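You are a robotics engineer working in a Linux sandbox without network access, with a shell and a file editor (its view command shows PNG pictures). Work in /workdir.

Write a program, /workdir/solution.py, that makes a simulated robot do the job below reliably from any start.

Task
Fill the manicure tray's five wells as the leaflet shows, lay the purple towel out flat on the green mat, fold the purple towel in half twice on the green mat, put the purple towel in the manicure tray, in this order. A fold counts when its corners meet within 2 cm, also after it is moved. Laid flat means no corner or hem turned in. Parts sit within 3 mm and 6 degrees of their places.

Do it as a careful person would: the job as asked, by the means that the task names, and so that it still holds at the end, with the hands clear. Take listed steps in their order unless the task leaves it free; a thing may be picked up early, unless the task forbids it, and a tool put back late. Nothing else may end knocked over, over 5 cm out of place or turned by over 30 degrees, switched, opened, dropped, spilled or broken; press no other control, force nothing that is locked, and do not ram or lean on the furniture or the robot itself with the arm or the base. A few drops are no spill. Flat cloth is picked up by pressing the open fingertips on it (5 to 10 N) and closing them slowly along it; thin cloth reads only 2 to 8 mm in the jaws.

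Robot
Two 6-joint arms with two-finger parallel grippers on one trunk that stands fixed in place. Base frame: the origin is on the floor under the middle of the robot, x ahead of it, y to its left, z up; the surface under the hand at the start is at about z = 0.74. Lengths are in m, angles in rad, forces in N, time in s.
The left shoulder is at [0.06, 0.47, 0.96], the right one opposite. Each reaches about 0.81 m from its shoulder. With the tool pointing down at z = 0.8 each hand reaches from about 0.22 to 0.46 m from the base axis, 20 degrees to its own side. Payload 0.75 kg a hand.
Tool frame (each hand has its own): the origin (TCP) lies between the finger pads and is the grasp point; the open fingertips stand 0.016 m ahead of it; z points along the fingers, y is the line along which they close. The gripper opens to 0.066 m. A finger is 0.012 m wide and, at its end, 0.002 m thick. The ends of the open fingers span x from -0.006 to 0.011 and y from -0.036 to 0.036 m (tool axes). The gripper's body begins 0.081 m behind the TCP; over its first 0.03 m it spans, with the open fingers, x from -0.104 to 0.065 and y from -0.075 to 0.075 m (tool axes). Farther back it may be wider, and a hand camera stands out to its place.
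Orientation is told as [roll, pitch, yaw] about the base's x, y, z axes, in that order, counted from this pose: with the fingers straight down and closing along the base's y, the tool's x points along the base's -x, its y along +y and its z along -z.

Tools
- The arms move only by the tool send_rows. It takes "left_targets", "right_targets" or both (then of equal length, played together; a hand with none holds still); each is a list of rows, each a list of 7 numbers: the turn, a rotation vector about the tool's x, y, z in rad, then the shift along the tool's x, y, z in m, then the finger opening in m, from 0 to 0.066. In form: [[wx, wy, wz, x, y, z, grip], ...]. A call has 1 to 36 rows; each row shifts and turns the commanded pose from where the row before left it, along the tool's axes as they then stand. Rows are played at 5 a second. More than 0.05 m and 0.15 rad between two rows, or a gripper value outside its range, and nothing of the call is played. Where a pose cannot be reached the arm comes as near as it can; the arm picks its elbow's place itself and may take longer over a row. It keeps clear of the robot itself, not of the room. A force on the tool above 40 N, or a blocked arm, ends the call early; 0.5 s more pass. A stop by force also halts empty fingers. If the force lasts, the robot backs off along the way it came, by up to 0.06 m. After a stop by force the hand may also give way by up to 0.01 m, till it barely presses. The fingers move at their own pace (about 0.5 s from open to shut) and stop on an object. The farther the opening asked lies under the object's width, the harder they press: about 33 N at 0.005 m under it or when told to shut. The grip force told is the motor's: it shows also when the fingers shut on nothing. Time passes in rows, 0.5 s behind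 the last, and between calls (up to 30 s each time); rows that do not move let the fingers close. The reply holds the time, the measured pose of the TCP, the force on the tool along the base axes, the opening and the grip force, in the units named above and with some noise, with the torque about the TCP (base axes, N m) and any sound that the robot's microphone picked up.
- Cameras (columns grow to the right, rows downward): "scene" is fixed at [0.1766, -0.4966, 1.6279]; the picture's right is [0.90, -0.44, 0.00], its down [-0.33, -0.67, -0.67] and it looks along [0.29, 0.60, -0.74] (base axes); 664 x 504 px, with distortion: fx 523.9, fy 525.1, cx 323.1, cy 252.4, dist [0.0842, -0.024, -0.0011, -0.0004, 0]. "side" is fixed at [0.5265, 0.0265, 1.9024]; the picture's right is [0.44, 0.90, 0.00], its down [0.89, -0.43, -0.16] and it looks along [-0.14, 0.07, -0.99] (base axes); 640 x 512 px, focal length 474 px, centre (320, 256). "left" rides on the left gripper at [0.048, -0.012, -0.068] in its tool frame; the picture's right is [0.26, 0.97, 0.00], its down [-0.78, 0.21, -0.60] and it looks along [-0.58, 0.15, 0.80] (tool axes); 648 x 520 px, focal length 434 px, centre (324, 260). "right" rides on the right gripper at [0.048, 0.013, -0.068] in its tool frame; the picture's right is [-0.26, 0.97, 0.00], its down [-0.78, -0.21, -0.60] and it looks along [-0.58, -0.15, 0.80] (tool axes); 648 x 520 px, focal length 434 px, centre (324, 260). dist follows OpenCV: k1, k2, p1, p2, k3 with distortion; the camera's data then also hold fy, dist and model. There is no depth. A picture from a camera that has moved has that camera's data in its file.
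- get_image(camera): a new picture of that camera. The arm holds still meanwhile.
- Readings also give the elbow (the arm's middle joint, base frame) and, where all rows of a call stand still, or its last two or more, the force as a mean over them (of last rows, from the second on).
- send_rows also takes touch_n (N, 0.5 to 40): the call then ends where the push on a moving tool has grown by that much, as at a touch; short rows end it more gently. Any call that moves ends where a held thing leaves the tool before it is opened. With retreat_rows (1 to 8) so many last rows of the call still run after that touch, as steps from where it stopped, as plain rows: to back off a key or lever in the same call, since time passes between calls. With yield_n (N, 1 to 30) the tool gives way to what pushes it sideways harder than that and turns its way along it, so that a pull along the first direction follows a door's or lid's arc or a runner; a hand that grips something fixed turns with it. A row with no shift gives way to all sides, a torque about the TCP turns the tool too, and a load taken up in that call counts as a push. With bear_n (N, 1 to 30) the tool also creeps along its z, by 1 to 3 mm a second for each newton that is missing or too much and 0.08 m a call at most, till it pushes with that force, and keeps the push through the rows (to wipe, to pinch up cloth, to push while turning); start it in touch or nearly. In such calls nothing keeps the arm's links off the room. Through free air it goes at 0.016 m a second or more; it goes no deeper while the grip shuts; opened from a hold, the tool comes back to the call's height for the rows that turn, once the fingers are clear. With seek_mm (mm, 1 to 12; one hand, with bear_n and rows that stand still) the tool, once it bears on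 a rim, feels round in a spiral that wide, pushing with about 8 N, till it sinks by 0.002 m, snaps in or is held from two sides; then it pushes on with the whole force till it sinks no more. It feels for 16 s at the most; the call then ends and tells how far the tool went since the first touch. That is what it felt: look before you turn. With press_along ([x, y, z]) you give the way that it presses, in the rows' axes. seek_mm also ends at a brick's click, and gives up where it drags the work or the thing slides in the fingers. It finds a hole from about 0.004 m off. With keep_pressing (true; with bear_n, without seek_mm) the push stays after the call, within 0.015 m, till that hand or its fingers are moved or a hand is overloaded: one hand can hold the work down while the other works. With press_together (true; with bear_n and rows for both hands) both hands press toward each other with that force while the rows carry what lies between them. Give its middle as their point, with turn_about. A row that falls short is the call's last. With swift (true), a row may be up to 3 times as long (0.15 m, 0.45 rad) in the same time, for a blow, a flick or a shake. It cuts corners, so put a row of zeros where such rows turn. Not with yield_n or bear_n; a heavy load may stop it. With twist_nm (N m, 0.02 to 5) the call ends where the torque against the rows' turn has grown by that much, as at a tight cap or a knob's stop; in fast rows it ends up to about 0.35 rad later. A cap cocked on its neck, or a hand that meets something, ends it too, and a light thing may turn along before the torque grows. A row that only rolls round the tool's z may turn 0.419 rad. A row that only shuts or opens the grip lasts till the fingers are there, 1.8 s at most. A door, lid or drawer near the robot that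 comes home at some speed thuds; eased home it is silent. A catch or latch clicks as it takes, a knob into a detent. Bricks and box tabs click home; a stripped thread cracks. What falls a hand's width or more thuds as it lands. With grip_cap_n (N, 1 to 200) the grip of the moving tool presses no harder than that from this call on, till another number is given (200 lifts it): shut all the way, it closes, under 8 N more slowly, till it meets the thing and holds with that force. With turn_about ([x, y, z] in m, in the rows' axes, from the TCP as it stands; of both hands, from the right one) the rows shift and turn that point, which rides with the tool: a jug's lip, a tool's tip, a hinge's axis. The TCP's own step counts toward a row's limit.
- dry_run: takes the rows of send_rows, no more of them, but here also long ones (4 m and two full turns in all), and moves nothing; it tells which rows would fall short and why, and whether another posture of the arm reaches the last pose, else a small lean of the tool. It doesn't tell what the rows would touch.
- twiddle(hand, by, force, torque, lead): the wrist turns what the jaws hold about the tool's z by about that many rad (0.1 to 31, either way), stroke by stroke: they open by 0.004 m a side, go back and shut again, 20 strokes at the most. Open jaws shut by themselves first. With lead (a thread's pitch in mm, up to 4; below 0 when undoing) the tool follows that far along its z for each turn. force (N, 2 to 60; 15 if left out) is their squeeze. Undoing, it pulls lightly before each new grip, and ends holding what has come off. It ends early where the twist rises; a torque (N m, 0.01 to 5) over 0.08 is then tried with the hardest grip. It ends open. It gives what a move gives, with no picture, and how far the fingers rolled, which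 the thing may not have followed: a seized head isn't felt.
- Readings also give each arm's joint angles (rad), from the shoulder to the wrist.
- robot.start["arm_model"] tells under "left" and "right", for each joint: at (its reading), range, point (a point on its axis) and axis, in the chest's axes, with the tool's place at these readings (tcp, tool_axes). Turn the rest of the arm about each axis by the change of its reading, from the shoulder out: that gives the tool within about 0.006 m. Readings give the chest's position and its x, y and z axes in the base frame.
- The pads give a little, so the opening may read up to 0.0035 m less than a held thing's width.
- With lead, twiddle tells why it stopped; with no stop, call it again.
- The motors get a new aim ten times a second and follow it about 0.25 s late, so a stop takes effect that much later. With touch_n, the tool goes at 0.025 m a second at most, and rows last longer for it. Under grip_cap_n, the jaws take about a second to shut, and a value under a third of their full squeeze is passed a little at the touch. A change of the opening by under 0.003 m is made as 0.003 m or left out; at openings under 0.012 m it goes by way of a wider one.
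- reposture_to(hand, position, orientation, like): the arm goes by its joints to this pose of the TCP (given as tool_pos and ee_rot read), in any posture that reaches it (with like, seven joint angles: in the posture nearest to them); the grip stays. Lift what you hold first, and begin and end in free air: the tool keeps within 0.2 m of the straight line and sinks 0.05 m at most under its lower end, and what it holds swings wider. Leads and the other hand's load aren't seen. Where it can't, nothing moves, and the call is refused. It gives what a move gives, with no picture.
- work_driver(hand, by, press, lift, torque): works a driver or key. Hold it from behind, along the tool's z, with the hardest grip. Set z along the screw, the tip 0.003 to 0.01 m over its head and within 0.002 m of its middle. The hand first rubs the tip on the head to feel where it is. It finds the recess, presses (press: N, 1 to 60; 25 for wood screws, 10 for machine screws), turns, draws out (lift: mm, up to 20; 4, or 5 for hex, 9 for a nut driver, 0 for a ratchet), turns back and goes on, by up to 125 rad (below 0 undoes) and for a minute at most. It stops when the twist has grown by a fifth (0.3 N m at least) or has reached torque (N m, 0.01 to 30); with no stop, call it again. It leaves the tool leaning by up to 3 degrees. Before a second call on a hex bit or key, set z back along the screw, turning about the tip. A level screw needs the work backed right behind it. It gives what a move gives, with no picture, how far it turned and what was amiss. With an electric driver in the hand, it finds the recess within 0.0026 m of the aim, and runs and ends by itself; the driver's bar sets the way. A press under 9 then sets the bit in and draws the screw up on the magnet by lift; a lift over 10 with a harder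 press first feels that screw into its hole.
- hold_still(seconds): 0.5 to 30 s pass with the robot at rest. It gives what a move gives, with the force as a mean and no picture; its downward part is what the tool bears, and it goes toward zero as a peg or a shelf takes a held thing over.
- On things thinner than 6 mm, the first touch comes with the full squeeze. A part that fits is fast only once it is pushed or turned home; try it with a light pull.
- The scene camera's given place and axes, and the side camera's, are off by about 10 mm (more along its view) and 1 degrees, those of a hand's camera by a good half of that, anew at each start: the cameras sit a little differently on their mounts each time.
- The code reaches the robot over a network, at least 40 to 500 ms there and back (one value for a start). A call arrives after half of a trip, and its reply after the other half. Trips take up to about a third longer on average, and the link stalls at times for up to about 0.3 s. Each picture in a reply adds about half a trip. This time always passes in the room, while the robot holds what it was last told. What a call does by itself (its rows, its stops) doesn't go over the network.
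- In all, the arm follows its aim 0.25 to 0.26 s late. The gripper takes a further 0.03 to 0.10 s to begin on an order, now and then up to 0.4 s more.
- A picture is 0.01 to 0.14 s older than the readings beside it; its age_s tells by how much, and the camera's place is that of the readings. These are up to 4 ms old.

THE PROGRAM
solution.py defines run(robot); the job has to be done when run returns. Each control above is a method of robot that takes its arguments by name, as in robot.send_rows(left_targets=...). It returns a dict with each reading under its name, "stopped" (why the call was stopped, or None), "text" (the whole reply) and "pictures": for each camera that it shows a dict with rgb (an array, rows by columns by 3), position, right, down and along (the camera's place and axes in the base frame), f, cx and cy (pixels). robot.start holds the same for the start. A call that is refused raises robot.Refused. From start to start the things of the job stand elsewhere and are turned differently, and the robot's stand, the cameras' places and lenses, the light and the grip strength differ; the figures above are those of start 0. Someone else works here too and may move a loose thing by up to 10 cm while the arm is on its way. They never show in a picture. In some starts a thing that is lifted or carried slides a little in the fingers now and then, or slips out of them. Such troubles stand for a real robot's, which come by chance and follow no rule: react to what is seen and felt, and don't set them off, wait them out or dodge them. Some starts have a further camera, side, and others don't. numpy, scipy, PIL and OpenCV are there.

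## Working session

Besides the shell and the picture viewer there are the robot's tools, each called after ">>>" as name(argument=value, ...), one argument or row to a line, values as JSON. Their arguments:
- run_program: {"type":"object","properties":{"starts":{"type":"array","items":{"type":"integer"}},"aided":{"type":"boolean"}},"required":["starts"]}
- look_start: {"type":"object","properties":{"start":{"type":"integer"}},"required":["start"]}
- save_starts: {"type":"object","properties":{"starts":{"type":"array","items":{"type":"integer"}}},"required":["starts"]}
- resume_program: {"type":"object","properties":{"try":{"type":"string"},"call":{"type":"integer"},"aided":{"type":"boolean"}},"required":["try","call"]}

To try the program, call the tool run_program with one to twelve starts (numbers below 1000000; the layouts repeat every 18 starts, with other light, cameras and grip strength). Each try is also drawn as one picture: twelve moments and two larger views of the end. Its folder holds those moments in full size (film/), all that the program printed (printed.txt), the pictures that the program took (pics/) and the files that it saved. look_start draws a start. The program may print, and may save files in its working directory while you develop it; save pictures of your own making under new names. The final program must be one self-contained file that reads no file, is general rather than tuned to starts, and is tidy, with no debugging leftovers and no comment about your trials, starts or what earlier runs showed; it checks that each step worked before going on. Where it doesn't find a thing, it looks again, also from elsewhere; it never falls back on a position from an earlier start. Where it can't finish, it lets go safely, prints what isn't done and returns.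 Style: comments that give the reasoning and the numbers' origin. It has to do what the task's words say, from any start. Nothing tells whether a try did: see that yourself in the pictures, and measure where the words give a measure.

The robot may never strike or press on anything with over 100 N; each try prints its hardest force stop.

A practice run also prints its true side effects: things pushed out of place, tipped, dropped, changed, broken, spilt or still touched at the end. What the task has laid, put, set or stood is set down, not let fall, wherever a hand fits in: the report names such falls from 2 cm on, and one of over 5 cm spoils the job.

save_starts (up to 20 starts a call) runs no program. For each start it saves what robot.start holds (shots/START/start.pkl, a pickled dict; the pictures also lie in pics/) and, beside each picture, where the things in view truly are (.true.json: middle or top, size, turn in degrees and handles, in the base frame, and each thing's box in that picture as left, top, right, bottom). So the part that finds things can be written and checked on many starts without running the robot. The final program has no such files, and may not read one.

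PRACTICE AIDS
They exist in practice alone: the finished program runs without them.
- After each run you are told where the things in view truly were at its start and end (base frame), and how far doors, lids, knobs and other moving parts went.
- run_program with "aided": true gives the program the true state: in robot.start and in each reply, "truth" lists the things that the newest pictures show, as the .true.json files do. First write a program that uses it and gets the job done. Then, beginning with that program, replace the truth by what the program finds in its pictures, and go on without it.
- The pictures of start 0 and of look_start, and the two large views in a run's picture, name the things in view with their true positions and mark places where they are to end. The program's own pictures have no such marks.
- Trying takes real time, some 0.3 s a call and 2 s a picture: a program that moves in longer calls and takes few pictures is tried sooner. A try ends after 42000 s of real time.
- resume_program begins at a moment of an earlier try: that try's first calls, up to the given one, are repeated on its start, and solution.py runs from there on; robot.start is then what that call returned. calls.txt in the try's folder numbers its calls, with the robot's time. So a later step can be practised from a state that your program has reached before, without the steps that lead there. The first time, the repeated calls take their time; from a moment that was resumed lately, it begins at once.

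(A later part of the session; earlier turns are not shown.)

```bash
cd /workdir && cat src/g_filling.py src/j_job.py
```

```text
# ======================================================================================
# Step 1: filling the wells
# ======================================================================================

# The grasps that are weighed: from which side of the part the hand comes, and how far it leans
# from the part's axis. The strong leans reach far wells and stand a fallen part up again; those
# beyond 1 rad only serve to move one as it lies.
BEARINGS = np.arange(24) * np.pi / 12
LEANS = np.array([0.0, 0.2, 0.4, 0.55, 0.7, 0.82, -0.2, -0.4, -0.55, -0.7, -0.82, -0.97, -1.25, -1.57, 1.57, 1.9, 2.2])
PAD = np.array([FINGER_MIDDLE, 0.0, 0.008])   # the point of the tool that goes on the part's axis
APPROACH = 0.065                              # the last stretch to a grasp runs along the fingers
SET_DOWN = 0.004                              # a command this much too deep presses with 2 to 3 N
PART_GRIP = 22                                # N; firm, and yet kind to thin plastic and foam
# Where to aim, try after try, in mm outward from the arm and to its left. A part that misses its
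# well is pushed outward by the yielding arm, so the first try is a little on the near side.
AIMS = np.array([(-0.5, 0), (-2, 0), (1, 0), (-0.7, 1.5), (-0.7, -1.5), (-3.3, 0), (-0.5, 0)]) / 1000
SURE = 0.5                                    # credit above which a fit is believed; empty ground gets under 0.4


def grasp_on(part, bearing, lean):
    """A tool pose in the part's frame."""
    R = tool_axes(bearing, lean, bearing)
    return Pose(UP * (part.grip_z - PAD[2]) - R @ PAD, R)


def fit_held(views, part, tool, holds, looseness):
    """Fit a part in the jaws. It is taken to sit as in the first of the holds, unless another pose fits clearly better."""
    def fit(held, swung, slide, swing):
        x, y, z = tool.R.T
        pivot = tool.R @ (held.p - PAD)
        guess = (tool @ held).nudged(np.r_[swung * y, np.cross(swung * y, pivot)])
        # It slides and swings in the plane of the jaws, and little otherwise.
        modes = [np.r_[0, 0, 0, shift] for shift in (slide * x, 0.001 * y, slide * z)]
        modes += [swing * np.r_[axis, np.cross(axis, pivot)] for axis in (0.4 * x, y, 0.4 * z)]
        if not part.square:   # a turn about its own axis does not show
            modes = [mode - np.r_[guess.R[:, 2] * (mode[:3] @ guess.R[:, 2]), 0, 0, 0] for mode in modes]
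        return fit_part(views, part, [guess], modes)

    pose, credit = fit(holds[0], 0.0, 0.0015 * looseness, 0.02 * looseness)
    others = [fit(holds[0], 0.0, 0.004, 0.08)]
    if max(credit, others[0][1]) < 0.75:   # a true fit mostly gets more
        others += [fit(held, swung, 0.003, 0.1) for held in holds for swung in (0, -0.2, 0.2, -0.4, 0.4)]
    merits = [other_credit - credit - 0.04 - 6 * norm(other.p - pose.p) for other, other_credit in others]
    return others[np.argmax(merits)] if max(merits) > 0 else (pose, credit)


class Filling:
    """Brings the five parts into their wells, by way of the mat where one grasp will not do."""

    def __init__(self, bench):
        self.bench, self.rig = bench, bench.rig
        self.label_known = set()

    def well(self, part):
        return self.bench.tray @ part.well

    def run(self):
        try:
            views = self.bench.survey()
        except Setback as setback:
            print(f"looking round: {setback}")
            views = self.bench.survey()
        self.find_parts(views, PARTS)
        waiting = list(PARTS)
        while waiting:
            part = self.next_of(waiting)
            self.seat(part)
            waiting.remove(part)
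        self.check()

    def check(self):
        """Look at all the wells until none needs mending, for a hand at work may nudge a neighbour."""
        for _ in range(4):
            if not sum(self.seat(part) for part in PARTS):
                return
        raise Failure("the parts do not stay in their wells")

    def next_of(self, waiting):
        """The next part in the leaflet's order, unless it would bar the hand's way to another one's well."""
        places, ease = self.bench.places, {}
        for part in waiting:
            self.bench.places = {**places, part: self.well(part)}
            ease[part] = min([max(self.ratings(side, other, self.well(other)).max() for side in SHOULDER)
                              for other in waiting if other is not part], default=np.inf)
            self.bench.places = places
            if ease[part] > 0.5:
                break
        return max(ease, key=ease.get)

    def seat(self, part):
        """Move a part, in as many goes as it takes, until it is seen in its well. Returns how many it took."""
        for goes in range(16):
            try:
                if self.bench.loads:   # still in the hand after a setback: set it down for a new grip
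                    self.put(next(iter(self.bench.loads)), part, direct=False)
                seated = self.seated(part, self.locate(part))
                if seated and (part in self.label_known or not part.label):
                    return goes
                direct = not seated   # a label that cannot be read in the well is read on the mat
                self.put(self.pick(part, direct), part, direct)
            except Setback as setback:
                print(f"{part.name}: {setback}")
                self.recover()
        raise Failure(f"the {part.name} could not be put in its well")

    def seated(self, part, pose):
        # A part that is down in its well is held within 1 mm by it; one on the brim stands 14 mm
        # higher or leans. The bounds lie in between, with room for the error of the fit.
        off = self.well(part).inv() @ pose
        askew = part in self.label_known and abs(heading(off.R[:, 0])) > 0.08   # 6 degrees less the error of reading
        return max(norm(off.p[:2]), off.p[2]) < 0.006 and off.R[2, 2] > np.cos(0.1) and not askew

    def recover(self):
        for side in SHOULDER:
            if side in self.bench.loads and not self.holds(side):
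                part, held = self.bench.loads.pop(side)
                self.bench.places[part] = Pose(self.bench.ground((self.rig.tool(side) @ held).p), np.eye(3))
                self.label_known.discard(part)
            if side in self.bench.loads:
                self.bench.loads[side] = (self.bench.loads[side][0], self.possible_holds(side)[0])
            rise = 0.025 if side in self.bench.loads else max(0.0, TRAVEL_Z - self.rig.aim[side].p[2])
            self.rig.move(side, self.rig.aim[side].shifted(UP * rise), 0.02)
            if side in self.rig.adrift:
                self.rig.refresh_command(side)
            if side not in self.bench.loads:
                self.rig.set_jaws({side: [OPEN]})

    def put_down(self):
        """Set whatever is still in a hand down on the mat, just as it hangs."""
        for side, (part, held) in list(self.bench.loads.items()):
            aim, spot = self.rig.aim[side], self.bench.mat.outer([-0.12, -0.18 * MIRROR[side], MAT_Z - TABLE_Z])
            tool = Pose(spot, turn_z(heading(outward(side, spot)) - heading(outward(side, aim.p))) @ aim.R)
            tool = tool.shifted(UP * (MAT_Z - (tool @ held).outer(part.skin)[:, 2].min()))
            self.bench.travel({side: tool.shifted(UP * 0.04)})
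            self.rig.move(side, tool, 0.004)
            self.release(side, tool @ held)

    def holds(self, side):
        return self.rig.width(side) > 0.006

    def possible_holds(self, side):
        """The held part's poses in the tool's frame, slid down ever farther, that agree with the jaws' opening."""
        part, held = self.bench.loads[side]
        tips = np.arange(min(held.inner(PAD)[2], part.height) + PAD[2] - TIP, part.height, 0.006)
        misfit = np.abs(part.width_at(tips) - self.rig.width(side))
        return [held.ahead(tips[0] - tip) for tip in tips[misfit < misfit.min() + 0.005]]

    # ---- finding ----

    def find_parts(self, views, parts):
        self.bench.find_heap(views)
        spots = self.bench.ground(Grid(*WORK_AREA, 0.005).xy.reshape(-1, 2))
        local = self.bench.mat.inner(spots)
        spots = spots[(local[:, 0] > TABLE_FRONT - 0.02) & (local[:, 1] < WALL_Y) & (local[:, 1] > OTHER_KIT[1][1])]
        for part in parts:
            well = self.well(part)
            pose, credit = fit_part(best_views(views, well.outer(part.middle), 4), part, [well], loose_modes(0.001))
            if credit < 0.7:
                pose, credit = max((pose, credit), search_part(views, part, spots), key=lambda fit: fit[1])
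                self.label_known.discard(part)
            self.bench.places.pop(part, None)
            if credit > 0.35:
                self.bench.places[part] = pose

    def nearer_arm(self, point):
        return min(SHOULDER, key=lambda side: norm(point - SHOULDER[side]))

    def close_view(self, point, offsets, distance=0.2):
        """A picture of a point from near by, turned from the arm's own direction by one of the offsets."""
        side = self.nearer_arm(point)
        for farther in (0.0, 0.04, 0.09, 0.16):
            for offset in offsets:
                tool = self.bench.viewpoint(side, point, heading(outward(side, point)) + offset, distance + farther,
                                            lean=0.35 * np.cos(offset))
                if tool:
                    self.make_way(side, tool)
                    self.bench.travel({side: tool}, self.bench.low_height(side, tool), rest=1)
                    return [self.rig.look(side)]
        return []

    def make_way(self, side, tool):
        other = OTHER[side]
        if self.bench.apart(side, tool) < 0.15 or MIRROR[other] * self.rig.aim[other].p[1] > -0.2:
            self.bench.travel({other: self.bench.hub(other)})

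    def locate(self, part):
        """The part's pose from close up. If it is not where it was, the whole bench is searched."""
        for search in range(3):
            if search or part not in self.bench.places:
                self.find_parts(self.bench.sweep(), PARTS if search < 2 else [part])
            guess = self.bench.places.get(part)
            if guess is None:
                continue
            middle = guess.outer(UP * part.height / 2)
            views = self.close_view(middle, (0.8, 0.4, 0.0)) + self.close_view(middle, (-0.8, -0.4, 1.4))
            if not self.bench.register(views) and not search:
                continue
            pose, credit = fit_resting(views, part, guess, 0.003)
            cocked = [pose.nudged(np.r_[0.3 * axis, 0, 0.004 * left_of(axis), 0.006]) for axis in circle(6)]
            tilted, tilted_credit = fit_part(views, part, [pose] + cocked * int(credit < 0.75), loose_modes(0.003, 0.1, 0.15))
            if tilted_credit > credit + 0.15 and tilted.R[2, 2] < np.cos(0.08):
                pose, credit = tilted, tilted_credit
            if credit > SURE:
                if part.label and upright(pose):
                    pose = self.turn_to_label(views, part, pose)
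                self.bench.places[part] = pose
                return pose
        raise Setback("it is nowhere to be seen")

    def turn_to_label(self, views, part, pose):
        """The pose with its x axis on the label; looks from more sides until an edge of that shows."""
        middle = pose.outer(UP * part.height / 2)
        angle, doubt = read_label(views, part, pose)
        for offsets in ((2.3, 2.0, 1.7), (-2.3, -2.0, -1.7)):
            if doubt < 0.06:
                break
            views = views + self.close_view(middle, offsets)
            angle, doubt = read_label(views, part, pose)
        if doubt < 0.06 or part not in self.label_known:
            pose = Pose(pose.p, pose.R @ turn_z(angle))
        if doubt < 0.06:
            self.label_known.add(part)
        return pose

    # ---- planning ----

    def rate(self, side, part, pose, grasp):
        """How good a grasp is with the part at a pose; minus infinity if it cannot be had."""
        tool = pose @ grasp
        before = tool.ahead(-APPROACH)
        if abs(tool.R[2, 1]) > 0.2 or tool.R[2, 2] > -0.5:   # jaws must close level, and come from above
            return -np.inf
        if not all(reachable(side, stop, 0.02) for stop in (tool, before, tool.shifted(UP * 0.08))):
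            return -np.inf
        if not self.bench.allows(side, tool):
            return -np.inf
        stops = (tool, tool.ahead(-0.02), tool.shifted(UP * 0.025), before)
        body = self.bench.gap(np.vstack([arm_points(side, stop) for stop in stops[::3]]), [part])
        jaws = self.bench.gap(np.vstack([stop.outer(jaw_points(part.grip_width + 0.01)) for stop in stops]),
                              [part, "tray"], ground=False)
        squeeze = max(0.004 - body, 0.001 - jaws, 0.0)   # the shapes are drawn a few millimetres too large
        if squeeze > 0.005:
            return -np.inf
        q = joints_for(side, tool)
        lean = np.arccos(-tool.R[2, 2].clip(-1, 1))
        return (min(body / 0.02, 1) + 1.5 * min(jaws / 0.012, 1) - 0.6 * lean ** 2 - 0.03 * q[5] ** 2 - 0.1 * q[3] ** 2
                + 0.3 * reachable(side, tool, 0.045) - 3 * max(0.4 - q[4], 0.0) - 400 * squeeze)

    def ratings(self, side, part, pose):
        """`rate` for all bearings (rows) and leans (columns)."""
        table = np.full((len(BEARINGS), len(LEANS)), -np.inf)
        if norm(pose.p - SHOULDER[side]) < 0.8:
            for i in range(0, len(BEARINGS), len(BEARINGS) // 4 if part.square else 1):
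                table[i] = [self.rate(side, part, pose, grasp_on(part, BEARINGS[i], lean)) for lean in LEANS]
        return table

    def stages(self, part):
        """Free spots on the mat, where both arms reach, for setting a part down in between."""
        mat = self.bench.mat
        spots = [at_height(xy, MAT_Z) for xy in Grid((0.34, -0.04), (0.52, 0.21), 0.04).xy.reshape(-1, 2)]
        spots = [spot for spot in spots if np.all(np.abs(mat.inner(spot))[:2] < LANDMARKS["mat"][:2] / 2 - 0.035)]
        spots.sort(key=lambda spot: norm(spot[:2] - [0.38, 0.1])
                   - 4 * min(0.07, self.bench.gap(spot + 0.03 * at_height(circle(8), 1), [part], ground=False)))
        return [Pose(spot, np.eye(3)) for spot in spots[:1] + spots[2:8:5]]

    def plan(self, part, now, direct):
        """Given each arm's ratings of the grasps as things are: (side, index of the grasp, where to put it)."""
        def best_move(tables, pose, there, spins):
            """The best (worth, side, index, goal) with the part turned at `pose` by one of the spins."""
            moves = [(-np.inf,)]
            for side in tables:
                for spin in spins:
                    total = tables[side] + np.roll(there[side], -spin, axis=0)
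                    moves.append((total.max(), side, np.unravel_index(total.argmax(), total.shape),
                                  Pose(pose.p, pose.R @ turn_z(BEARINGS[spin]))))
            return max(moves, key=lambda move: move[0])

        count = len(BEARINGS)
        well = self.well(part)
        at_well = {side: self.ratings(side, part, well) for side in SHOULDER}
        easiest = max(table.max() for table in at_well.values())
        if easiest == -np.inf:
            raise Failure(f"no hand gets to the well of the {part.name}")
        alike = range(0, count, count if part.label else count // 4 if part.square else 1)
        best = best_move(now, well, at_well, alike if direct else ())
        for stage in self.stages(part):
            if best[0] > max(table.max() for table in now.values()) + easiest - 1.0:
                break
            at_stage = {side: self.ratings(side, part, stage) for side in SHOULDER}
            for spin in range(count):
                first = best_move(now, stage, at_stage, [spin])
                onward = best_move({side: np.roll(at_stage[side], -spin, axis=0) for side in SHOULDER},
                                   well, at_well, alike)[0]
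                # A stage adds two ratings of 2.8 at best, and the handling counts against it. One
                # from which the well is not to be had yet is still better than none.
                best = max(best, (first[0] + max(onward, -10) - 6.3, *first[1:]), key=lambda move: move[0])
        if best[0] < -50:   # it lies so that it cannot be stood up, and has to be laid another way round first
            for stage in self.stages(part)[:2]:
                at_stage = {side: self.ratings(side, part, stage) for side in SHOULDER}
                for posture in lying_postures(part)[::2]:
                    there = {side: self.ratings(side, part, stage @ posture) for side in SHOULDER}
                    first = best_move(now, stage @ posture, there, range(count))
                    onward = best_move(there, stage, at_stage, range(count))[0]
                    best = max(best, (first[0] + onward, *first[1:]), key=lambda move: move[0])
        if best[0] == -np.inf:
            raise Setback("no way to take hold of it was found")
        return best[1:]

    def opening_at(self, part, tool):
        """The widest opening that leaves the fingers clear of the neighbours."""
        for opening in np.linspace(OPEN, part.grip_width + 0.008, 7):
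            jaws = np.vstack([tool.ahead(-back).outer(jaw_points(opening)) for back in (0, 0.015, 0.03)])
            if self.bench.gap(jaws, [part, "tray"], ground=False) > min(0.008, (opening - part.grip_width) / 2):
                break
        return opening

    # ---- handling ----

    def pick(self, part, direct):
        bench, rig = self.bench, self.rig
        pose = bench.places[part]
        side, (i, j), _ = self.plan(part, {side: self.ratings(side, part, pose) for side in SHOULDER}, direct)
        tool = pose @ grasp_on(part, BEARINGS[i], LEANS[j])
        start = tool.ahead(-APPROACH - max(0.0, part.height - part.grip_z - 0.01)).shifted(UP * 0.015)
        self.make_way(side, tool)
        bench.travel({side: start}, bench.low_height(side, start))
        # Someone may have moved the part meanwhile, so look before and after going down round it.
        rig.creep({side: start.blend(tool, 0.3)}, [1.0])
        self.expect(side, part, pose)
        rig.set_jaws({side: [self.opening_at(part, tool)]})
        rig.creep({side: tool}, [0.45, 0.8, 1.0])
        self.expect(side, part, pose)
        rig.set_jaws({side: [0.0]}, grip_cap_n=PART_GRIP)
        # The jaws centre the part between them and square it up.
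        held = rig.tool(side).inv() @ bench.places.pop(part)
        bench.loads[side] = (part, held.shifted([0, -held.outer(UP * part.grip_z)[1], 0]))
        if not self.holds(side):
            raise Setback("the jaws closed on nothing")
        rig.trim[side][5] = max(rig.trim[side][5], 0.0) + 0.008   # friction now works the other way
        # Nothing is held over the table's edge for longer than need be.
        path = [tool.shifted([x, 0.0, 0.03]) for x in (0.0, 0.02, 0.04, 0.06)]
        inland = (bench.mat.inner(pose.p)[0] < TABLE_FRONT + 0.06
                  and all(bench.allows(side, stop) and bench.room(side, stop) > 0.02 for stop in path))
        rig.follow({side: path[1:] if inland else path[:1]}, 0.015)
        return side

    def expect(self, side, part, pose):
        seen, support = fit_outline([self.rig.look(side)], part, pose, loose_modes(0.002, 0.03))
        if support < 0.35 or norm(seen.p - pose.p) > 0.006:   # bare ground gets 0.2 at most, a dazzling lid over 0.4
            raise Setback("it is no longer where it was")

    def watch_post(self, side, tool, point):
        """Where the other hand sees a held part from, as nearly across the holding hand's view as it can."""
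        other = OTHER[side]
        bearing = heading(outward(other, point))
        for distance in np.arange(0.24, 0.8, 0.04):
            post = self.bench.viewpoint(other, point, bearing, distance, lean=0.4, other=tool)
            if post:
                return post
        return self.bench.hub(other, bearing)

    def measure_hold(self, side, looseness=1.0):
        """See with both hand cameras how the part sits in the jaws. Returns its pose."""
        if not self.holds(side):
            raise Setback("it slipped out of the fingers")
        part, holds = self.bench.loads[side][0], self.possible_holds(side)
        views = [self.rig.look(camera) for camera in SHOULDER]
        if not self.bench.register(views) and norm(self.rig.aim[side].p - self.bench.tray.p) < 0.25:
            self.rig.move(side, self.rig.aim[side].shifted(UP * 0.03))
            self.find_parts(self.bench.sweep(), [other for other in PARTS if other is not part])
            raise Setback("the tray is no longer where it was")
        tool = self.rig.tool(side)
        pose, credit = fit_held(views, part, tool, holds, looseness)
        if credit > 0.4:
            self.bench.loads[side] = (part, tool.inv() @ pose)
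        return tool @ self.bench.loads[side][1]

    def put(self, side, part, direct):
        """Carry the held part to its well, or to a stage on the way, and set it down there."""
        bench = self.bench
        held = bench.loads[side][1]
        likeness = np.array([[np.trace(grasp_on(part, bearing, lean).R @ held.R) for lean in LEANS]
                             for bearing in BEARINGS])
        goal = self.plan(part, {side: 1000 * (likeness - likeness.max())}, direct)[2]
        in_tray = bench.tray.inv() @ goal
        in_well = norm(in_tray.p - part.well.p) < 1e-3
        start = self.holding_at(side, goal, 0.09)
        self.make_way(side, start)
        bench.travel({side: start}, bench.low_height(side, start), step=0.025)
        bench.travel({OTHER[side]: self.watch_post(side, self.holding_at(side, goal, 0.035), goal.p + UP * 0.05)})
        if in_well:
            pose = self.insert(side, in_tray)
        else:
            self.rig.creep({side: self.holding_at(side, goal, 0.03)}, [0.6, 1.0])
            self.measure_hold(side)
            self.rig.creep({side: self.holding_at(side, goal, 0.012)}, [1.0])
            self.rig.move(side, self.holding_at(side, goal, -SET_DOWN), 0.004, rest=1)
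            pose = self.rig.tool(side) @ bench.loads[side][1]
        self.release(side, Pose(at_height(pose.p, goal.p[2]), turn_z(heading(pose.R[:, 0])) if upright(goal) else pose.R))

    def holding_at(self, side, goal, height):
        """The tool pose that has the held part this high above a goal."""
        return goal.shifted(UP * height) @ self.bench.loads[side][1].inv()

    def insert(self, side, in_tray):
        """Lower the held part into its well; where it hangs on the brim, rise and aim a little aside."""
        rig = self.rig

        def above(height):
            goal = self.bench.tray @ in_tray
            aside = turn_z(heading(outward(side, goal.p))) @ at_height(aim, 0.0)
            tool = self.holding_at(side, goal.shifted(aside), 0.0)
            if not attainable(side, rig.cal.reading_for(side, tool)) or self.bench.gap(arm_points(side, tool)) < -0.004:
                raise Setback("it has shifted in the fingers")
            return tool.shifted(UP * height)

        for aim in AIMS:
            rig.move(side, above(0.085), 0.015)
            # Stages are long and the last trim is gentle, since a joint that turns back lags anew.
            rig.creep({side: above(0.05)}, [0.55, 1.0])
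            self.measure_hold(side)
            rig.move(side, above(0.032), 0.015)
            rig.retrim(side, 0.6)
            self.measure_hold(side, 0.4)
            rig.move(side, above(0.006), 0.004, rest=1)
            if rig.miss(side)[5] < -0.003:   # a few small circles and twists work it off the chamfer
                ring = [above(0.005).nudged(0.003 * np.array([0, 0, 20 * x * y, x, y, 0])) for x, y in circle(12)]
                rig.follow({side: ring + [above(0.005)]}, 0.002, rest=1)
            rig.move(side, above(-SET_DOWN), 0.004, rest=1)
            if rig.miss(side)[5] > -SET_DOWN - 0.007:
                pose = self.measure_hold(side)
                if norm(self.bench.tray.inner(pose.p) - in_tray.p) < 0.008 and upright(pose):
                    return pose
        raise Setback("it did not go down into its well")

    def release(self, side, pose):
        part, _ = self.bench.loads.pop(side)
        self.bench.places[part] = pose
        tool = self.rig.aim[side]
        self.rig.set_jaws({side: [part.grip_width + 0.004, self.opening_at(part, tool)]})
        self.rig.trim[side][5] += 0.008
        self.rig.move(side, tool.ahead(-APPROACH - max(0.0, part.height - part.grip_z - 0.01)), 0.012)
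        self.rig.move(side, self.rig.aim[side].shifted(UP * 0.03), grips={side: OPEN})


# ======================================================================================
# The job
# ======================================================================================

def run(robot):
    began, troubles = time.monotonic(), (Setback, Failure, robot.Refused)
    bench = Bench(Rig(robot))
    worker = filling = Filling(bench)
    undone = "filling the wells, and laying out, folding and putting away the towel"
    try:
        filling.run()
        undone = "laying out, folding and putting away the towel"
        worker = Towel(bench)
        worker.run(began)
        worker, undone = filling, "keeping the parts in their wells"
        filling.check()   # the towel passed close by them
        print("Done: the wells are filled, and the towel lies folded in the tray.")
    except troubles as trouble:
        print(f"Not done: {undone} ({trouble}).")
        with contextlib.suppress(*troubles):
            worker.put_down()
    with contextlib.suppress(*troubles):
        bench.travel({side: bench.hub(side) for side in SHOULDER})
```

```bash
cd /workdir && cat src/i_towel.py
```

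```text
# ======================================================================================
# Steps 2 to 4: the towel
# ======================================================================================

INWARD = {side: np.array([0.0, MIRROR[side]]) for side in SHOULDER}   # from each hand towards the other
ATTEMPTS = 30    # cloth never falls the same way twice, so a poor fold is undone and made anew
PATIENCE = 36000   # seconds of real time after which no attempt is begun, of the 42000 that there are
MEET = 0.019     # the 2 cm within which the corners have to meet, less the error of measuring
NEAREST = 0.23   # cloth that hangs nearer than this would touch the robot's plinth
CLEAR = 0.36     # a packet that hangs from this height clears the bottles
# Round the second fold the outer layer has half a circle of one layer's thickness farther to go, so its
# corners fall short of the inner ones. Jaws that close SLANT radians askew for the first fold shift the
# layers by about half of that, which shares the shortfall out between the strip's two ends.
SHORTFALL, SLANT = 3 * LAYER, 0.33


def round_about(point, radius):
    return point[:2] + radius * circle(12)


def axes_of(corners):
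    """The directions away from the robot and to the left, of corners that run anticlockwise from the near right."""
    along = unit(corners[2] + corners[3] - corners[0] - corners[1])
    return -left_of(along), along


class Towel:
    """Lays the towel out, folds it twice and puts it in the tray."""

    def __init__(self, bench):
        self.bench, self.rig, self.hands = bench, bench.rig, Hands(bench)
        self.last_seen = bench.mat.p if bench.heap is None else bench.heap.data.mean(axis=0)
        self.open_ground = np.array([max(bench.mat.p[0] - 0.085, 0.43), 0.0])   # both hands reach it, and the edge is far
        self.loose_end = np.full(2, np.inf)   # where the towel's own corners lie while it is folded twice
        bench.heap = None

    def run(self, began):
        for _ in range(ATTEMPTS):
            try:
                self.put_down()
                strip = self.fold_lengthwise(self.lay_flat())
                self.stow(self.draw_near(self.fold_across(strip)))
                return
            except Setback as setback:
                print(f"towel: {setback}")
            if time.monotonic() - began > PATIENCE:
                break
        raise Failure("the towel could not be folded neatly and put in the tray")

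    def put_down(self):
        """Lower whatever is held to the mat and let go of it."""
        hands = self.hands
        empty = [side for side in SHOULDER if side not in hands.holding or self.rig.width(side) < NO_CLOTH]
        if empty:
            hands.let_go({side: np.zeros(2) for side in empty})
            self.bench.travel({side: self.bench.hub(side) for side in empty})
        if hands.holding:
            nips = {side: np.maximum(hands.nip(side), [0, -1, MAT_Z + 0.36]) for side in hands.holding}
            middle = np.mean(list(nips.values()), axis=0)
            self.last_seen = np.array([self.bench.mat.p[0] - 0.04, 0.03, middle[2]])
            spots = {side: self.last_seen + 0.9 * (nip - middle) for side, nip in nips.items()}
            hands.carry({side: [nips[side], spot, at_height(spot, MAT_Z + 0.04)] for side, spot in spots.items()})
            hands.let_go({side: np.zeros(2) for side in spots})

    def see(self, spots, distance=0.4, z=MAT_Z + LAYER / 2):
        """The towel's footprint, looked for among the spots first, with all its rim seen twice if may be."""
        views = []
        for _ in range(4):
            views += self.hands.glance(spots, views, distance)
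            try:
                shape = Footprint(views, z)
            except Setback:
                views = self.bench.sweep()
                shape = Footprint(views, z)
            spots = shape.rim()
            if np.min(sum(view.shows(view.project(at_height(spots, z))) for view in views)) >= 2:
                break
        if shape.middle[0] < self.bench.mat.p[0] + TABLE_FRONT:
            raise Failure("the towel is no longer on the table")
        self.last_seen = shape.middle
        return shape

    def see_end(self, point, radius, z=MAT_Z + LAYER / 2):
        """The footprint round a point where the towel lies while a hand holds up the rest of it."""
        views = []
        for _ in range(2):
            views += self.hands.glance(round_about(point, radius), views, 0.28)
        return Footprint(views, z)

    # ---- laying out ----

    def lay_flat(self):
        """Drape the towel by a long hem until it is seen to lie flat on the mat. Returns its corners."""
        shape, drapes = self.see(round_about(self.last_seen, 0.17)), 0
        for _ in range(8):
            if self.lies_flat(shape):
                return shape.quad()
            hem = self.free_hem(shape) if shape.area > 0.7 * TOWEL.prod() and drapes < 3 else None
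            if hem is None:
                shape, drapes = self.open_out(shape), 0
                hem = self.free_hem(shape)
            if hem is not None:
                shape, drapes = self.spread(*hem), drapes + 1
        raise Setback("it would not lie flat")

    def lies_flat(self, shape):
        """A turned-in hem makes a side short, and a turned-in corner leaves the place bare where the hems meet."""
        corners = shape.quad()
        sides = norm(corners - np.roll(corners, -1, axis=0))
        return (shape.area > 0.96 * TOWEL.prod() and np.all(np.abs(sides - np.tile(TOWEL, 2)) < 0.012)
                and cdist(corners, shape.outline).min(axis=1).max() < 0.012
                and np.all(np.abs(self.bench.mat.inner(at_height(corners, 0.0))[:, :2]) < LANDMARKS["mat"][:2] / 2)
                and all(plan is not NO_PINCH for plan in self.ridge_plans(corners).values()))

    def free_hem(self, shape):
        """(pinch plans, span, face) for the best long hem that lies free from corner to corner, or None."""
        best = (np.inf, None)
        for right, left in itertools.permutations([corner for corner in shape.corners() if corner[2] < 2.4], 2):
            length = norm(left[0] - right[0])
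            if left[0][1] - right[0][1] < 0.12 or not TOWEL[1] - 0.07 < length < TOWEL[1] + 0.025:
                continue
            share = shape.hem_share(right[0], left[0])
            # Lifted by this hem, the side that is up now faces the way in which the cloth lies from it.
            face = 0.0 if (shape.middle - right[0]) @ left_of(left[0] - right[0]) < 0 else np.pi
            # The far edge of a towel that lies double is a fold and no hem.
            if share > 0.35 and (face == 0 or shape.area > 0.7 * TOWEL.prod()):
                plans = {side: self.hands.pinch_plan(side, *corner[:2], slack=0.7, ending=face)
                         for side, corner in (("left", left), ("right", right))}
                cost = (0.3 * sum(plan.cost for plan in plans.values()) - 3 * share + 20 * abs(length - TOWEL[1])
                        + max(left[2], 1.9) + max(right[2], 1.9) + 0.1 * face)
                if cost < best[0]:
                    best = (cost, (plans, min(length, TOWEL[1]) - 0.024, face))
        return best[1]

    def spread(self, plans, span, face):
        """Lift the towel by the ends of a long hem and drape it over the mat."""
        mat = self.bench.mat.p
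        far = min(mat[0] + TOWEL[0] / 2, 0.685)   # the right arm reaches no corner beyond that
        middle = np.array([far - TOWEL[0] / 2, mat[1] - 0.01])
        self.hands.pinch(plans)
        self.drape(span, TOWEL[0] - HELD, [far - 0.022, middle[1]], {side: face for side in SHOULDER})
        self.hands.let_go({side: unit([1.0, 0.0] - 0.5 * INWARD[side]) for side in SHOULDER})
        return self.see(middle + 0.75 * TOWEL * circle(4), 0.45)

    def drape(self, span, drop, end, faces):
        """Hang the cloth, `drop` long, between the hands and draw it over the table's front edge up to `end`.

        The edge strokes it smooth, and its free parts trail towards the robot.
        """
        def carry(*stops, **options):
            self.hands.carry({side: [at_height([x, end[1]] - INWARD[side] * (span - slack) / 2, MAT_Z + z)
                                     for x, z, slack in stops] for side in SHOULDER},
                             faces, {side: 0.55 * INWARD[side] for side in SHOULDER}, **options)

        front = self.bench.mat.p[0] + TABLE_FRONT
        before = max(front - 0.03, NEAREST)
        slack = max(0.02, span - norm(self.hands.nip("left") - self.hands.nip("right")))
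        carry((front + 0.15, 0.2, slack), (front + 0.13, drop + 0.07, 0.02))
        carry((before, drop + 0.05, 0.0), rest=2)
        shares = np.array([0.2, 0.4, 0.6, 0.75, 0.88])
        radii = drop - 0.05 + shares * (end[0] - front - drop + 0.05)
        carry((before, drop - 0.05, 0.0), *zip(front + radii * np.sin(shares * np.pi / 2), radii * np.cos(shares * np.pi / 2),
                                               0 * shares), (end[0], 0.02, 0.0), step=0.018)

    def open_out(self, shape):
        """Turn a heap into two overlapping triangles, the upper one with a free long hem.

        However the towel is held, its lowest point is a corner; and held by a corner, its
        lowest point is the opposite one. Draped by those two, it folds along its diagonal.
        """
        hands = self.hands
        side, plan = self.first_pinch(shape)
        hands.pinch({side: plan})
        if norm(shape.middle - self.bench.tray.p[:2]) < 0.2:   # straight up, so as not to drag it over the bottles
            hands.carry({side: [at_height(shape.middle, MAT_Z + z) for z in (0.17, 0.4)]})
        for _ in range(6):
            length = self.hang(side)
            self.take_lowest_corner(side, length)
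            if length > norm(TOWEL) - 0.05:
                break
            hands.carry({side: [at_height(hands.nip(side)[:2] - 0.25 * length * INWARD[side], MAT_Z + 0.04)]},
                        leans={side: 0.5 * INWARD[side]})
            hands.let_go({side: -INWARD[side]})
            side = OTHER[side]
        else:
            raise Setback("it would not hang by one corner")
        drop = TOWEL.prod() / norm(TOWEL)
        end = np.array([self.bench.mat.p[0] + 0.06, 0.04])
        self.drape(length - HELD - 0.025, drop, end, self.facing_each_other())
        hands.let_go({side: -INWARD[side] for side in SHOULDER})
        return self.see(end + [[0, -0.25], [0, 0.25], [-drop, -0.1], [-drop, 0.1]], 0.45)

    def first_pinch(self, shape):
        """The hand and the plan by which to lift a heap. Chance decides between like ones, so that no failure recurs."""
        choices = [(np.inf, "left", NO_PINCH)]
        for (point, inward, angle), side in itertools.product(shape.corners(), SHOULDER):
            if norm(point - self.loose_end) < 0.05:   # with both fingertips on a packet, only its top layers come up
                bonus, plan = 2.0, self.hands.pinch_plan(side, point + 0.018 * inward, inward, slack=1.2)
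            else:
                bonus, plan = np.random.uniform(0, 0.3), self.hands.pinch_plan(side, point, inward, 2, slack=1.2)
            choices.append((plan.cost + abs(angle - np.pi / 2) - bonus, side, plan))
        self.loose_end = np.full(2, np.inf)
        return min(choices, key=lambda choice: choice[0])[1:]

    def facing_each_other(self):
        """Faces that put a finger of each holding hand, whichever needs less of the wrist, towards the other hand."""
        return {side: -np.copysign(np.pi / 2, offset) for side, offset in self.hands.holding.items()}

    def hang(self, side):
        """Let the towel hang free from one hand, and see with the other how far down it reaches."""
        hands, bench, other = self.hands, self.bench, OTHER[side]
        top = at_height(self.open_ground - 0.03 * INWARD[side], MAT_Z + norm(TOWEL) + 0.05)
        bench.travel({other: bench.hub(other)})
        hands.carry({side: [top + (hands.nip(side) - top) * [0.7, 0.7, 0.55], top]}, self.facing_each_other(), step=0.03)
        views = []
        for x, y in ((0.27, 0.36), (0.5, 0.3)):
            post = np.array([x, y * MIRROR[side], TRAVEL_Z])
            bench.travel({other: hands.pose_at(other, post, heading(top - post), 0.55 * unit((top - post)[:2]))}, rest=1)
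            views.append(self.rig.look(other))
        views += bench.fixed_views()
        column = Grid(top - 0.14, top + 0.14, 0.008).xy.reshape(-1, 2)
        points = np.vstack([at_height(column, z) for z in np.arange(MAT_Z + 0.01, top[2] - 0.15, 0.008)])
        points = points[painted_share(views, [view.paint("purple") for view in views], points) > 0.9]
        if not len(points):
            raise Setback("it is not seen to hang from the hand")
        # The very tip is too thin and dark to show.
        return min(self.rig.tool(side).outer(NIP)[2] - points[:, 2].min() + 0.015, norm(TOWEL) - HELD)

    def take_lowest_corner(self, side, length):
        """Trail the hanging towel so that its lowest corner comes to lie flat, and pinch that with the other hand."""
        hands, way, spot = self.hands, INWARD[side], self.open_ground
        stops = ((0.09, length), (-0.03, length - 0.05), (-0.12, length - 0.11), (-0.45 * length, 0.55 * length))
        hands.carry({side: [at_height(spot + y * way, MAT_Z + z) for y, z in stops]}, self.facing_each_other(),
                    {side: 0.4 * way}, step=0.022)
        corners = [corner for corner in self.see_end(spot, 0.1).corners()
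                   if norm(corner[0] - spot) < 0.2 and corner[0][0] > self.bench.mat.p[0] + TABLE_FRONT + 0.04]
        if not corners:
            raise Setback("its lowest corner is not to be seen")
        point, inward, _ = max(corners, key=lambda corner: norm(corner[0] - hands.nip(side)[:2]) - 0.03 * max(corner[2], 1.8))
        hands.pinch({OTHER[side]: hands.pinch_plan(OTHER[side], point, inward, slack=1.2)})

    # ---- folding ----

    def ridge_plans(self, corners):
        """Pinches at the middles of the short hems, far enough inside for both askew fingertips to be on the cloth.

        They are 4 mm on the near side, since the far half ends on top and has the bend of the fold to go round.
        """
        away, along = axes_of(corners)
        middles = {"right": corners[:2].mean(axis=0), "left": corners[2:].mean(axis=0)}
        return {side: self.hands.ridge_plan(side, middle + MIRROR[side] * 0.022 * along - 0.004 * away,
                                            towards(heading(away) - SLANT)) for side, middle in middles.items()}

    def fold_lengthwise(self, corners):
        """Lift the towel by its middle line, so that it hangs double, and lay it down so. Returns the strip."""
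        def carry(stops, lean, **options):
            hands.carry({side: [at_height([max(x, NEAREST), end[1]] - INWARD[side] * span / 2, MAT_Z + z) for x, z in stops]
                         for side in SHOULDER}, {side: -SLANT for side in SHOULDER},
                        {side: 0.3 * INWARD[side] + [lean, 0.0] for side in SHOULDER}, **options)

        hands, mat = self.hands, self.bench.mat.p
        end = np.array([max(mat[0] - 0.025, 0.46), mat[1] + 0.015])
        hands.pinch(self.ridge_plans(corners))
        span = norm(hands.nip("left") - hands.nip("right")) - 0.003
        carry([(corners[:, 0].mean(), 0.16), (end[0] - 0.24, 0.175)], 0.0, step=0.02, rest=2)
        # The hems touch down on a shallow slope, so that both of them trail and neither is tucked under.
        carry([(end[0] - 0.21, 0.135), (end[0] - 0.13, 0.1), (end[0] - 0.06, 0.06), (end[0], 0.014)], -0.5, step=0.012)
        hands.let_go({side: np.array([1.0, 0.0]) for side in SHOULDER})
        strip = self.see(end + [[-0.14, -0.2], [0, -0.2], [0, 0.2], [-0.14, 0.2]], 0.36, MAT_Z + 1.5 * LAYER)
        return strip.oblong(TOWEL * [0.5, 1], 0.025)   # the pinches leave bulges in the fold

    def fold_across(self, corners):
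        """Bring the strip's left end over onto its right one. Returns the packet."""
        def carry(*stops):
            """Each stop gives the offset across the strip, the share of the way still to go, the height and the lean."""
            for x, share, z, lean in stops:
                hands.carry({side: [at_height(end + x * away + share * length * along, MAT_Z + z)]},
                            {side: heading(-along)}, {side: lean * along}, step=0.014)

        hands, side = self.hands, "left"
        away, along = axes_of(corners)
        # Held a third of the way across, the end keeps its loose corners near the fingers and yet hangs square.
        hands.pinch({side: hands.pinch_plan(side, corners[3] + 0.053 * away, -along, 2, 0.1)})
        inset = 0.051 * away + 0.059 * along   # the nip stops short by the cloth that unrolls from the opening jaws
        end = corners[0] + inset
        length = norm(end - hands.nip(side)[:2])
        # The arc is lower than half the strip's length, so the lower half is not lifted or pulled.
        carry((0, 0.93, 0.06, 0.3), (0.003, 0.8, 0.09, 0.6), (0.01, 0.6, 0.12, 0.6), (0.015, 0.45, 0.15, 0.5),
              (0.015, 0.33, 0.165, 0.4))
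        # It may have crept all the same, so the corners to be met are looked at again.
        end = self.see_end(corners[0] + 0.03 * (away + along), 0.06, MAT_Z + 2 * LAYER).corner_near(corners[0], away, along)
        end = end + inset
        self.bench.travel({OTHER[side]: self.bench.hub(OTHER[side])})
        # Coming in from the near side draws the arch out of the held hem.
        carry((0.012, 0.17, 0.13, 0.2), (0, 0.06, 0.08, 0), (-0.006, 0.015, 0.05, 0))
        hands.settle({side: at_height(end, MAT_Z + 0.024)})
        hands.let_go({side: -along})
        return self.see_packet(end + 0.02 * away + 0.045 * along)

    def draw_near(self, corners):
        """Slide the packet along the mat to where the left arm is stiff enough to pinch all four layers."""
        start = corners.mean(axis=0) + [0.0, 0.015]
        end = np.array([min(start[0], 0.47), self.bench.mat.p[1] + 0.14])
        self.hands.slide("left", start, end, 0.016)   # four pressed layers
        return self.see_packet(end - [0.0, 0.02])

    def see_packet(self, middle, way=(1.0, 1.0)):
        """The corners of the twice folded towel's outline, from the loose end, where `way` leads into the cloth."""
        shape = self.see(round_about(middle, 0.12), 0.28, MAT_Z + 2 * LAYER)
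        first = np.argmin(shape.quad() @ way)
        self.loose_end = shape.quad()[first]
        # The layers' fair play makes it a little larger than a quarter. One that has slipped away shows.
        return np.roll(shape.oblong(TOWEL / 2 + [0.003, 0.007], 0.012), -first, axis=0)

    def loose_corners(self, corners, strict=False):
        """Where the towel's own corners lie, near the first corner of the packet's outline; the bottom one last.

        The second layer may droop over the bottom one and pass for it. With `strict` both have to be seen.
        """
        bench, views, inward = self.bench, [], unit(corners[2] - corners[0])
        foot = at_height(corners[0], bench.ground(corners.mean(axis=0))[2])
        frame = Pose(foot + UP * 3 * LAYER, turn_z(heading(axes_of(corners)[0])))
        for side, tool in self.hands.close_posts(foot + at_height(0.01 * inward, LAYER), inward):
            bench.travel({side: tool, OTHER[side]: bench.hub(OTHER[side])}, MAT_Z + 0.14, rest=1)
            views.append(self.rig.look(side))
        bench.register(views)
        (candidates, plainness), lowest = find_corners(views[:3], frame), ground_corners(views, frame, bench.ground)
        for least in PLAINNESS:
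            found = candidates[plainness > least]
            upper = found[found[:, 2] > -2 * LAYER]
            upper = upper[np.argsort(upper @ [0.7, 0.7, 1.0]), :2]
            lower = np.vstack([found[found[:, 2] <= -2 * LAYER, :2], lowest])
            # Top and bottom share the shortfall. If half of that is missing, a fainter corner was overlooked.
            if len(upper) > 1 and len(lower) and upper[-1, 1] + lower[:, 1].max() - 2 * upper[:-1, 1].min() > SHORTFALL / 2:
                break
        else:
            raise Setback("its corners cannot be made out")
        # Being short, the bottom layer can only peep out beside the second one's long hem.
        peeps = np.vstack([lowest, found[found[:, 2] < -1.5 * LAYER, :2]]) @ [-1, 1]
        if strict and not any(peep > peeps.min() + 0.003 for peep in peeps[:len(lowest)]):
            raise Setback("its bottom corner is hidden")
        return frame.outer(at_height(np.vstack([upper, lower[np.argsort(lower.sum(axis=1))]]), 0.0))[:, :2]

    # ---- putting away ----

    def berth(self):
        """Where in the tray the packet's loose corners are to lie, and the direction in which it is to trail from there."""
        tray = self.bench.tray
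        middle = tray.outer(at_height(np.mean(COMPARTMENT, axis=0), 0.0))[:2]
        axes = tray.R[:2, :2] * np.sign(tray.R[:2, :2] @ TOWEL @ outward("left", middle)[:2])   # loose corners nearest
        # Most of the spare room goes to their side, so that they can be seen over the brim. The packet's
        # stiff second fold swings it by 0.1 rad as it goes down.
        return middle + axes @ ([0.033, 0.027] - np.ptp(COMPARTMENT, axis=0) / 2), towards(heading(axes @ TOWEL) + 0.1)

    def lift_packet(self, corners, loose):
        """Lift the packet by its four loose corners, which keeps them together, until it hangs."""
        way, middle = unit(corners[2] - corners[0]), (loose.mean(axis=0) + loose[-1]) / 2
        corner = middle + way * ((loose - middle) @ way).min()
        plan = self.hands.pinch_plan("left", corner + 0.01 * way, way, 4, 0.25)
        if plan is not NO_PINCH:   # the inner fingertip gives way a little, so the outer one gets under the bottom layer
            plan = plan._replace(shut=plan.shut.shifted(at_height(0.008 * plan.across, 0.0)))
        self.hands.pinch({"left": plan})
        # The corners peel back along the packet's 25 cm diagonal as they rise, so that nothing is dragged.
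        self.swing_packet(corner, way, [(0.105, 0.12)], step=0.018)
        # Half way up, a layer that was missed still lies where it was. One that drops out later takes 1 to 2 mm with it.
        width, bared = self.rig.width("left"), at_height(round_about(corner + 0.04 * way, 0.008), MAT_Z + LAYER)
        for view in self.hands.glance(round_about(corner + 0.04 * way, 0.05), [], 0.28):
            if painted_share([view], [view.paint("purple")], bared, 1).mean() > 0.5:
                raise Setback("its bottom layer was left behind")
        self.bench.travel({"right": self.bench.hub("right")})
        self.swing_packet(corner, way, [(0.175, 0.2), (0.235, 0.265), (0.235, CLEAR)], step=0.018)
        if self.rig.width("left") < width - 0.001:
            raise Setback("one of its layers has slipped out of the fingers")

    def swing_packet(self, corner, way, stops, lean=0.0, **options):
        """Carry the held corners through stops that are given as distance from a place along a way, and height."""
        self.hands.carry({"left": [at_height(corner + ahead * way, MAT_Z + z) for ahead, z in stops]},
                         {"left": heading(way)}, {"left": lean * way}, **options)

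    def lay_packet(self, corner, way):
        """Trail the hanging packet down so that its loose corners come to lie at a place. Returns it, those first."""
        # This is the lift run backwards; the nip stops short of the place by the cloth that is in the jaws.
        self.swing_packet(corner, way, [(0.23, 0.22), (0.195, 0.18), (0.135, 0.125), (0.08, 0.068)], 0.35, step=0.012)
        self.hands.settle({"left": self.bench.ground(corner + 0.055 * way) + UP * 0.022})
        self.hands.let_go({"left": -0.6 * way})
        return self.see_packet(corner + 0.125 * way, way)

    def stow(self, corners):
        """Put the packet in the tray if its corners meet, and see that they still do there."""
        bench = self.bench
        loose = self.loose_corners(corners)
        if pdist(loose).max() > MEET:
            raise Setback("its corners do not meet")
        if not bench.tray_in_place(self.hands.glance(round_about(bench.tray.p, 0.16), [], 0.4)):
            bench.sweep()
            bench.places = {part: bench.tray @ part.well for part in PARTS}
        goal, way = self.berth()
        self.lift_packet(corners, loose)
        self.swing_packet(goal, way, [(0.23, CLEAR)], 0.35, step=0.02, rest=3)
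        if not bench.tray_in_place([self.rig.look("left")] + bench.fixed_views()):
            raise Setback("the tray is no longer where it was")
        corners = self.lay_packet(goal, way)
        if box_distance(bench.tray.inner(at_height(corners, 0.0))[:, :2], *COMPARTMENT).max() > 0.015:   # it may lean on the brim
            raise Setback("it hangs over the tray's brim")
        if pdist(self.loose_corners(corners, strict=True)).max() > MEET:
            raise Setback("its corners have come apart in the tray")
```

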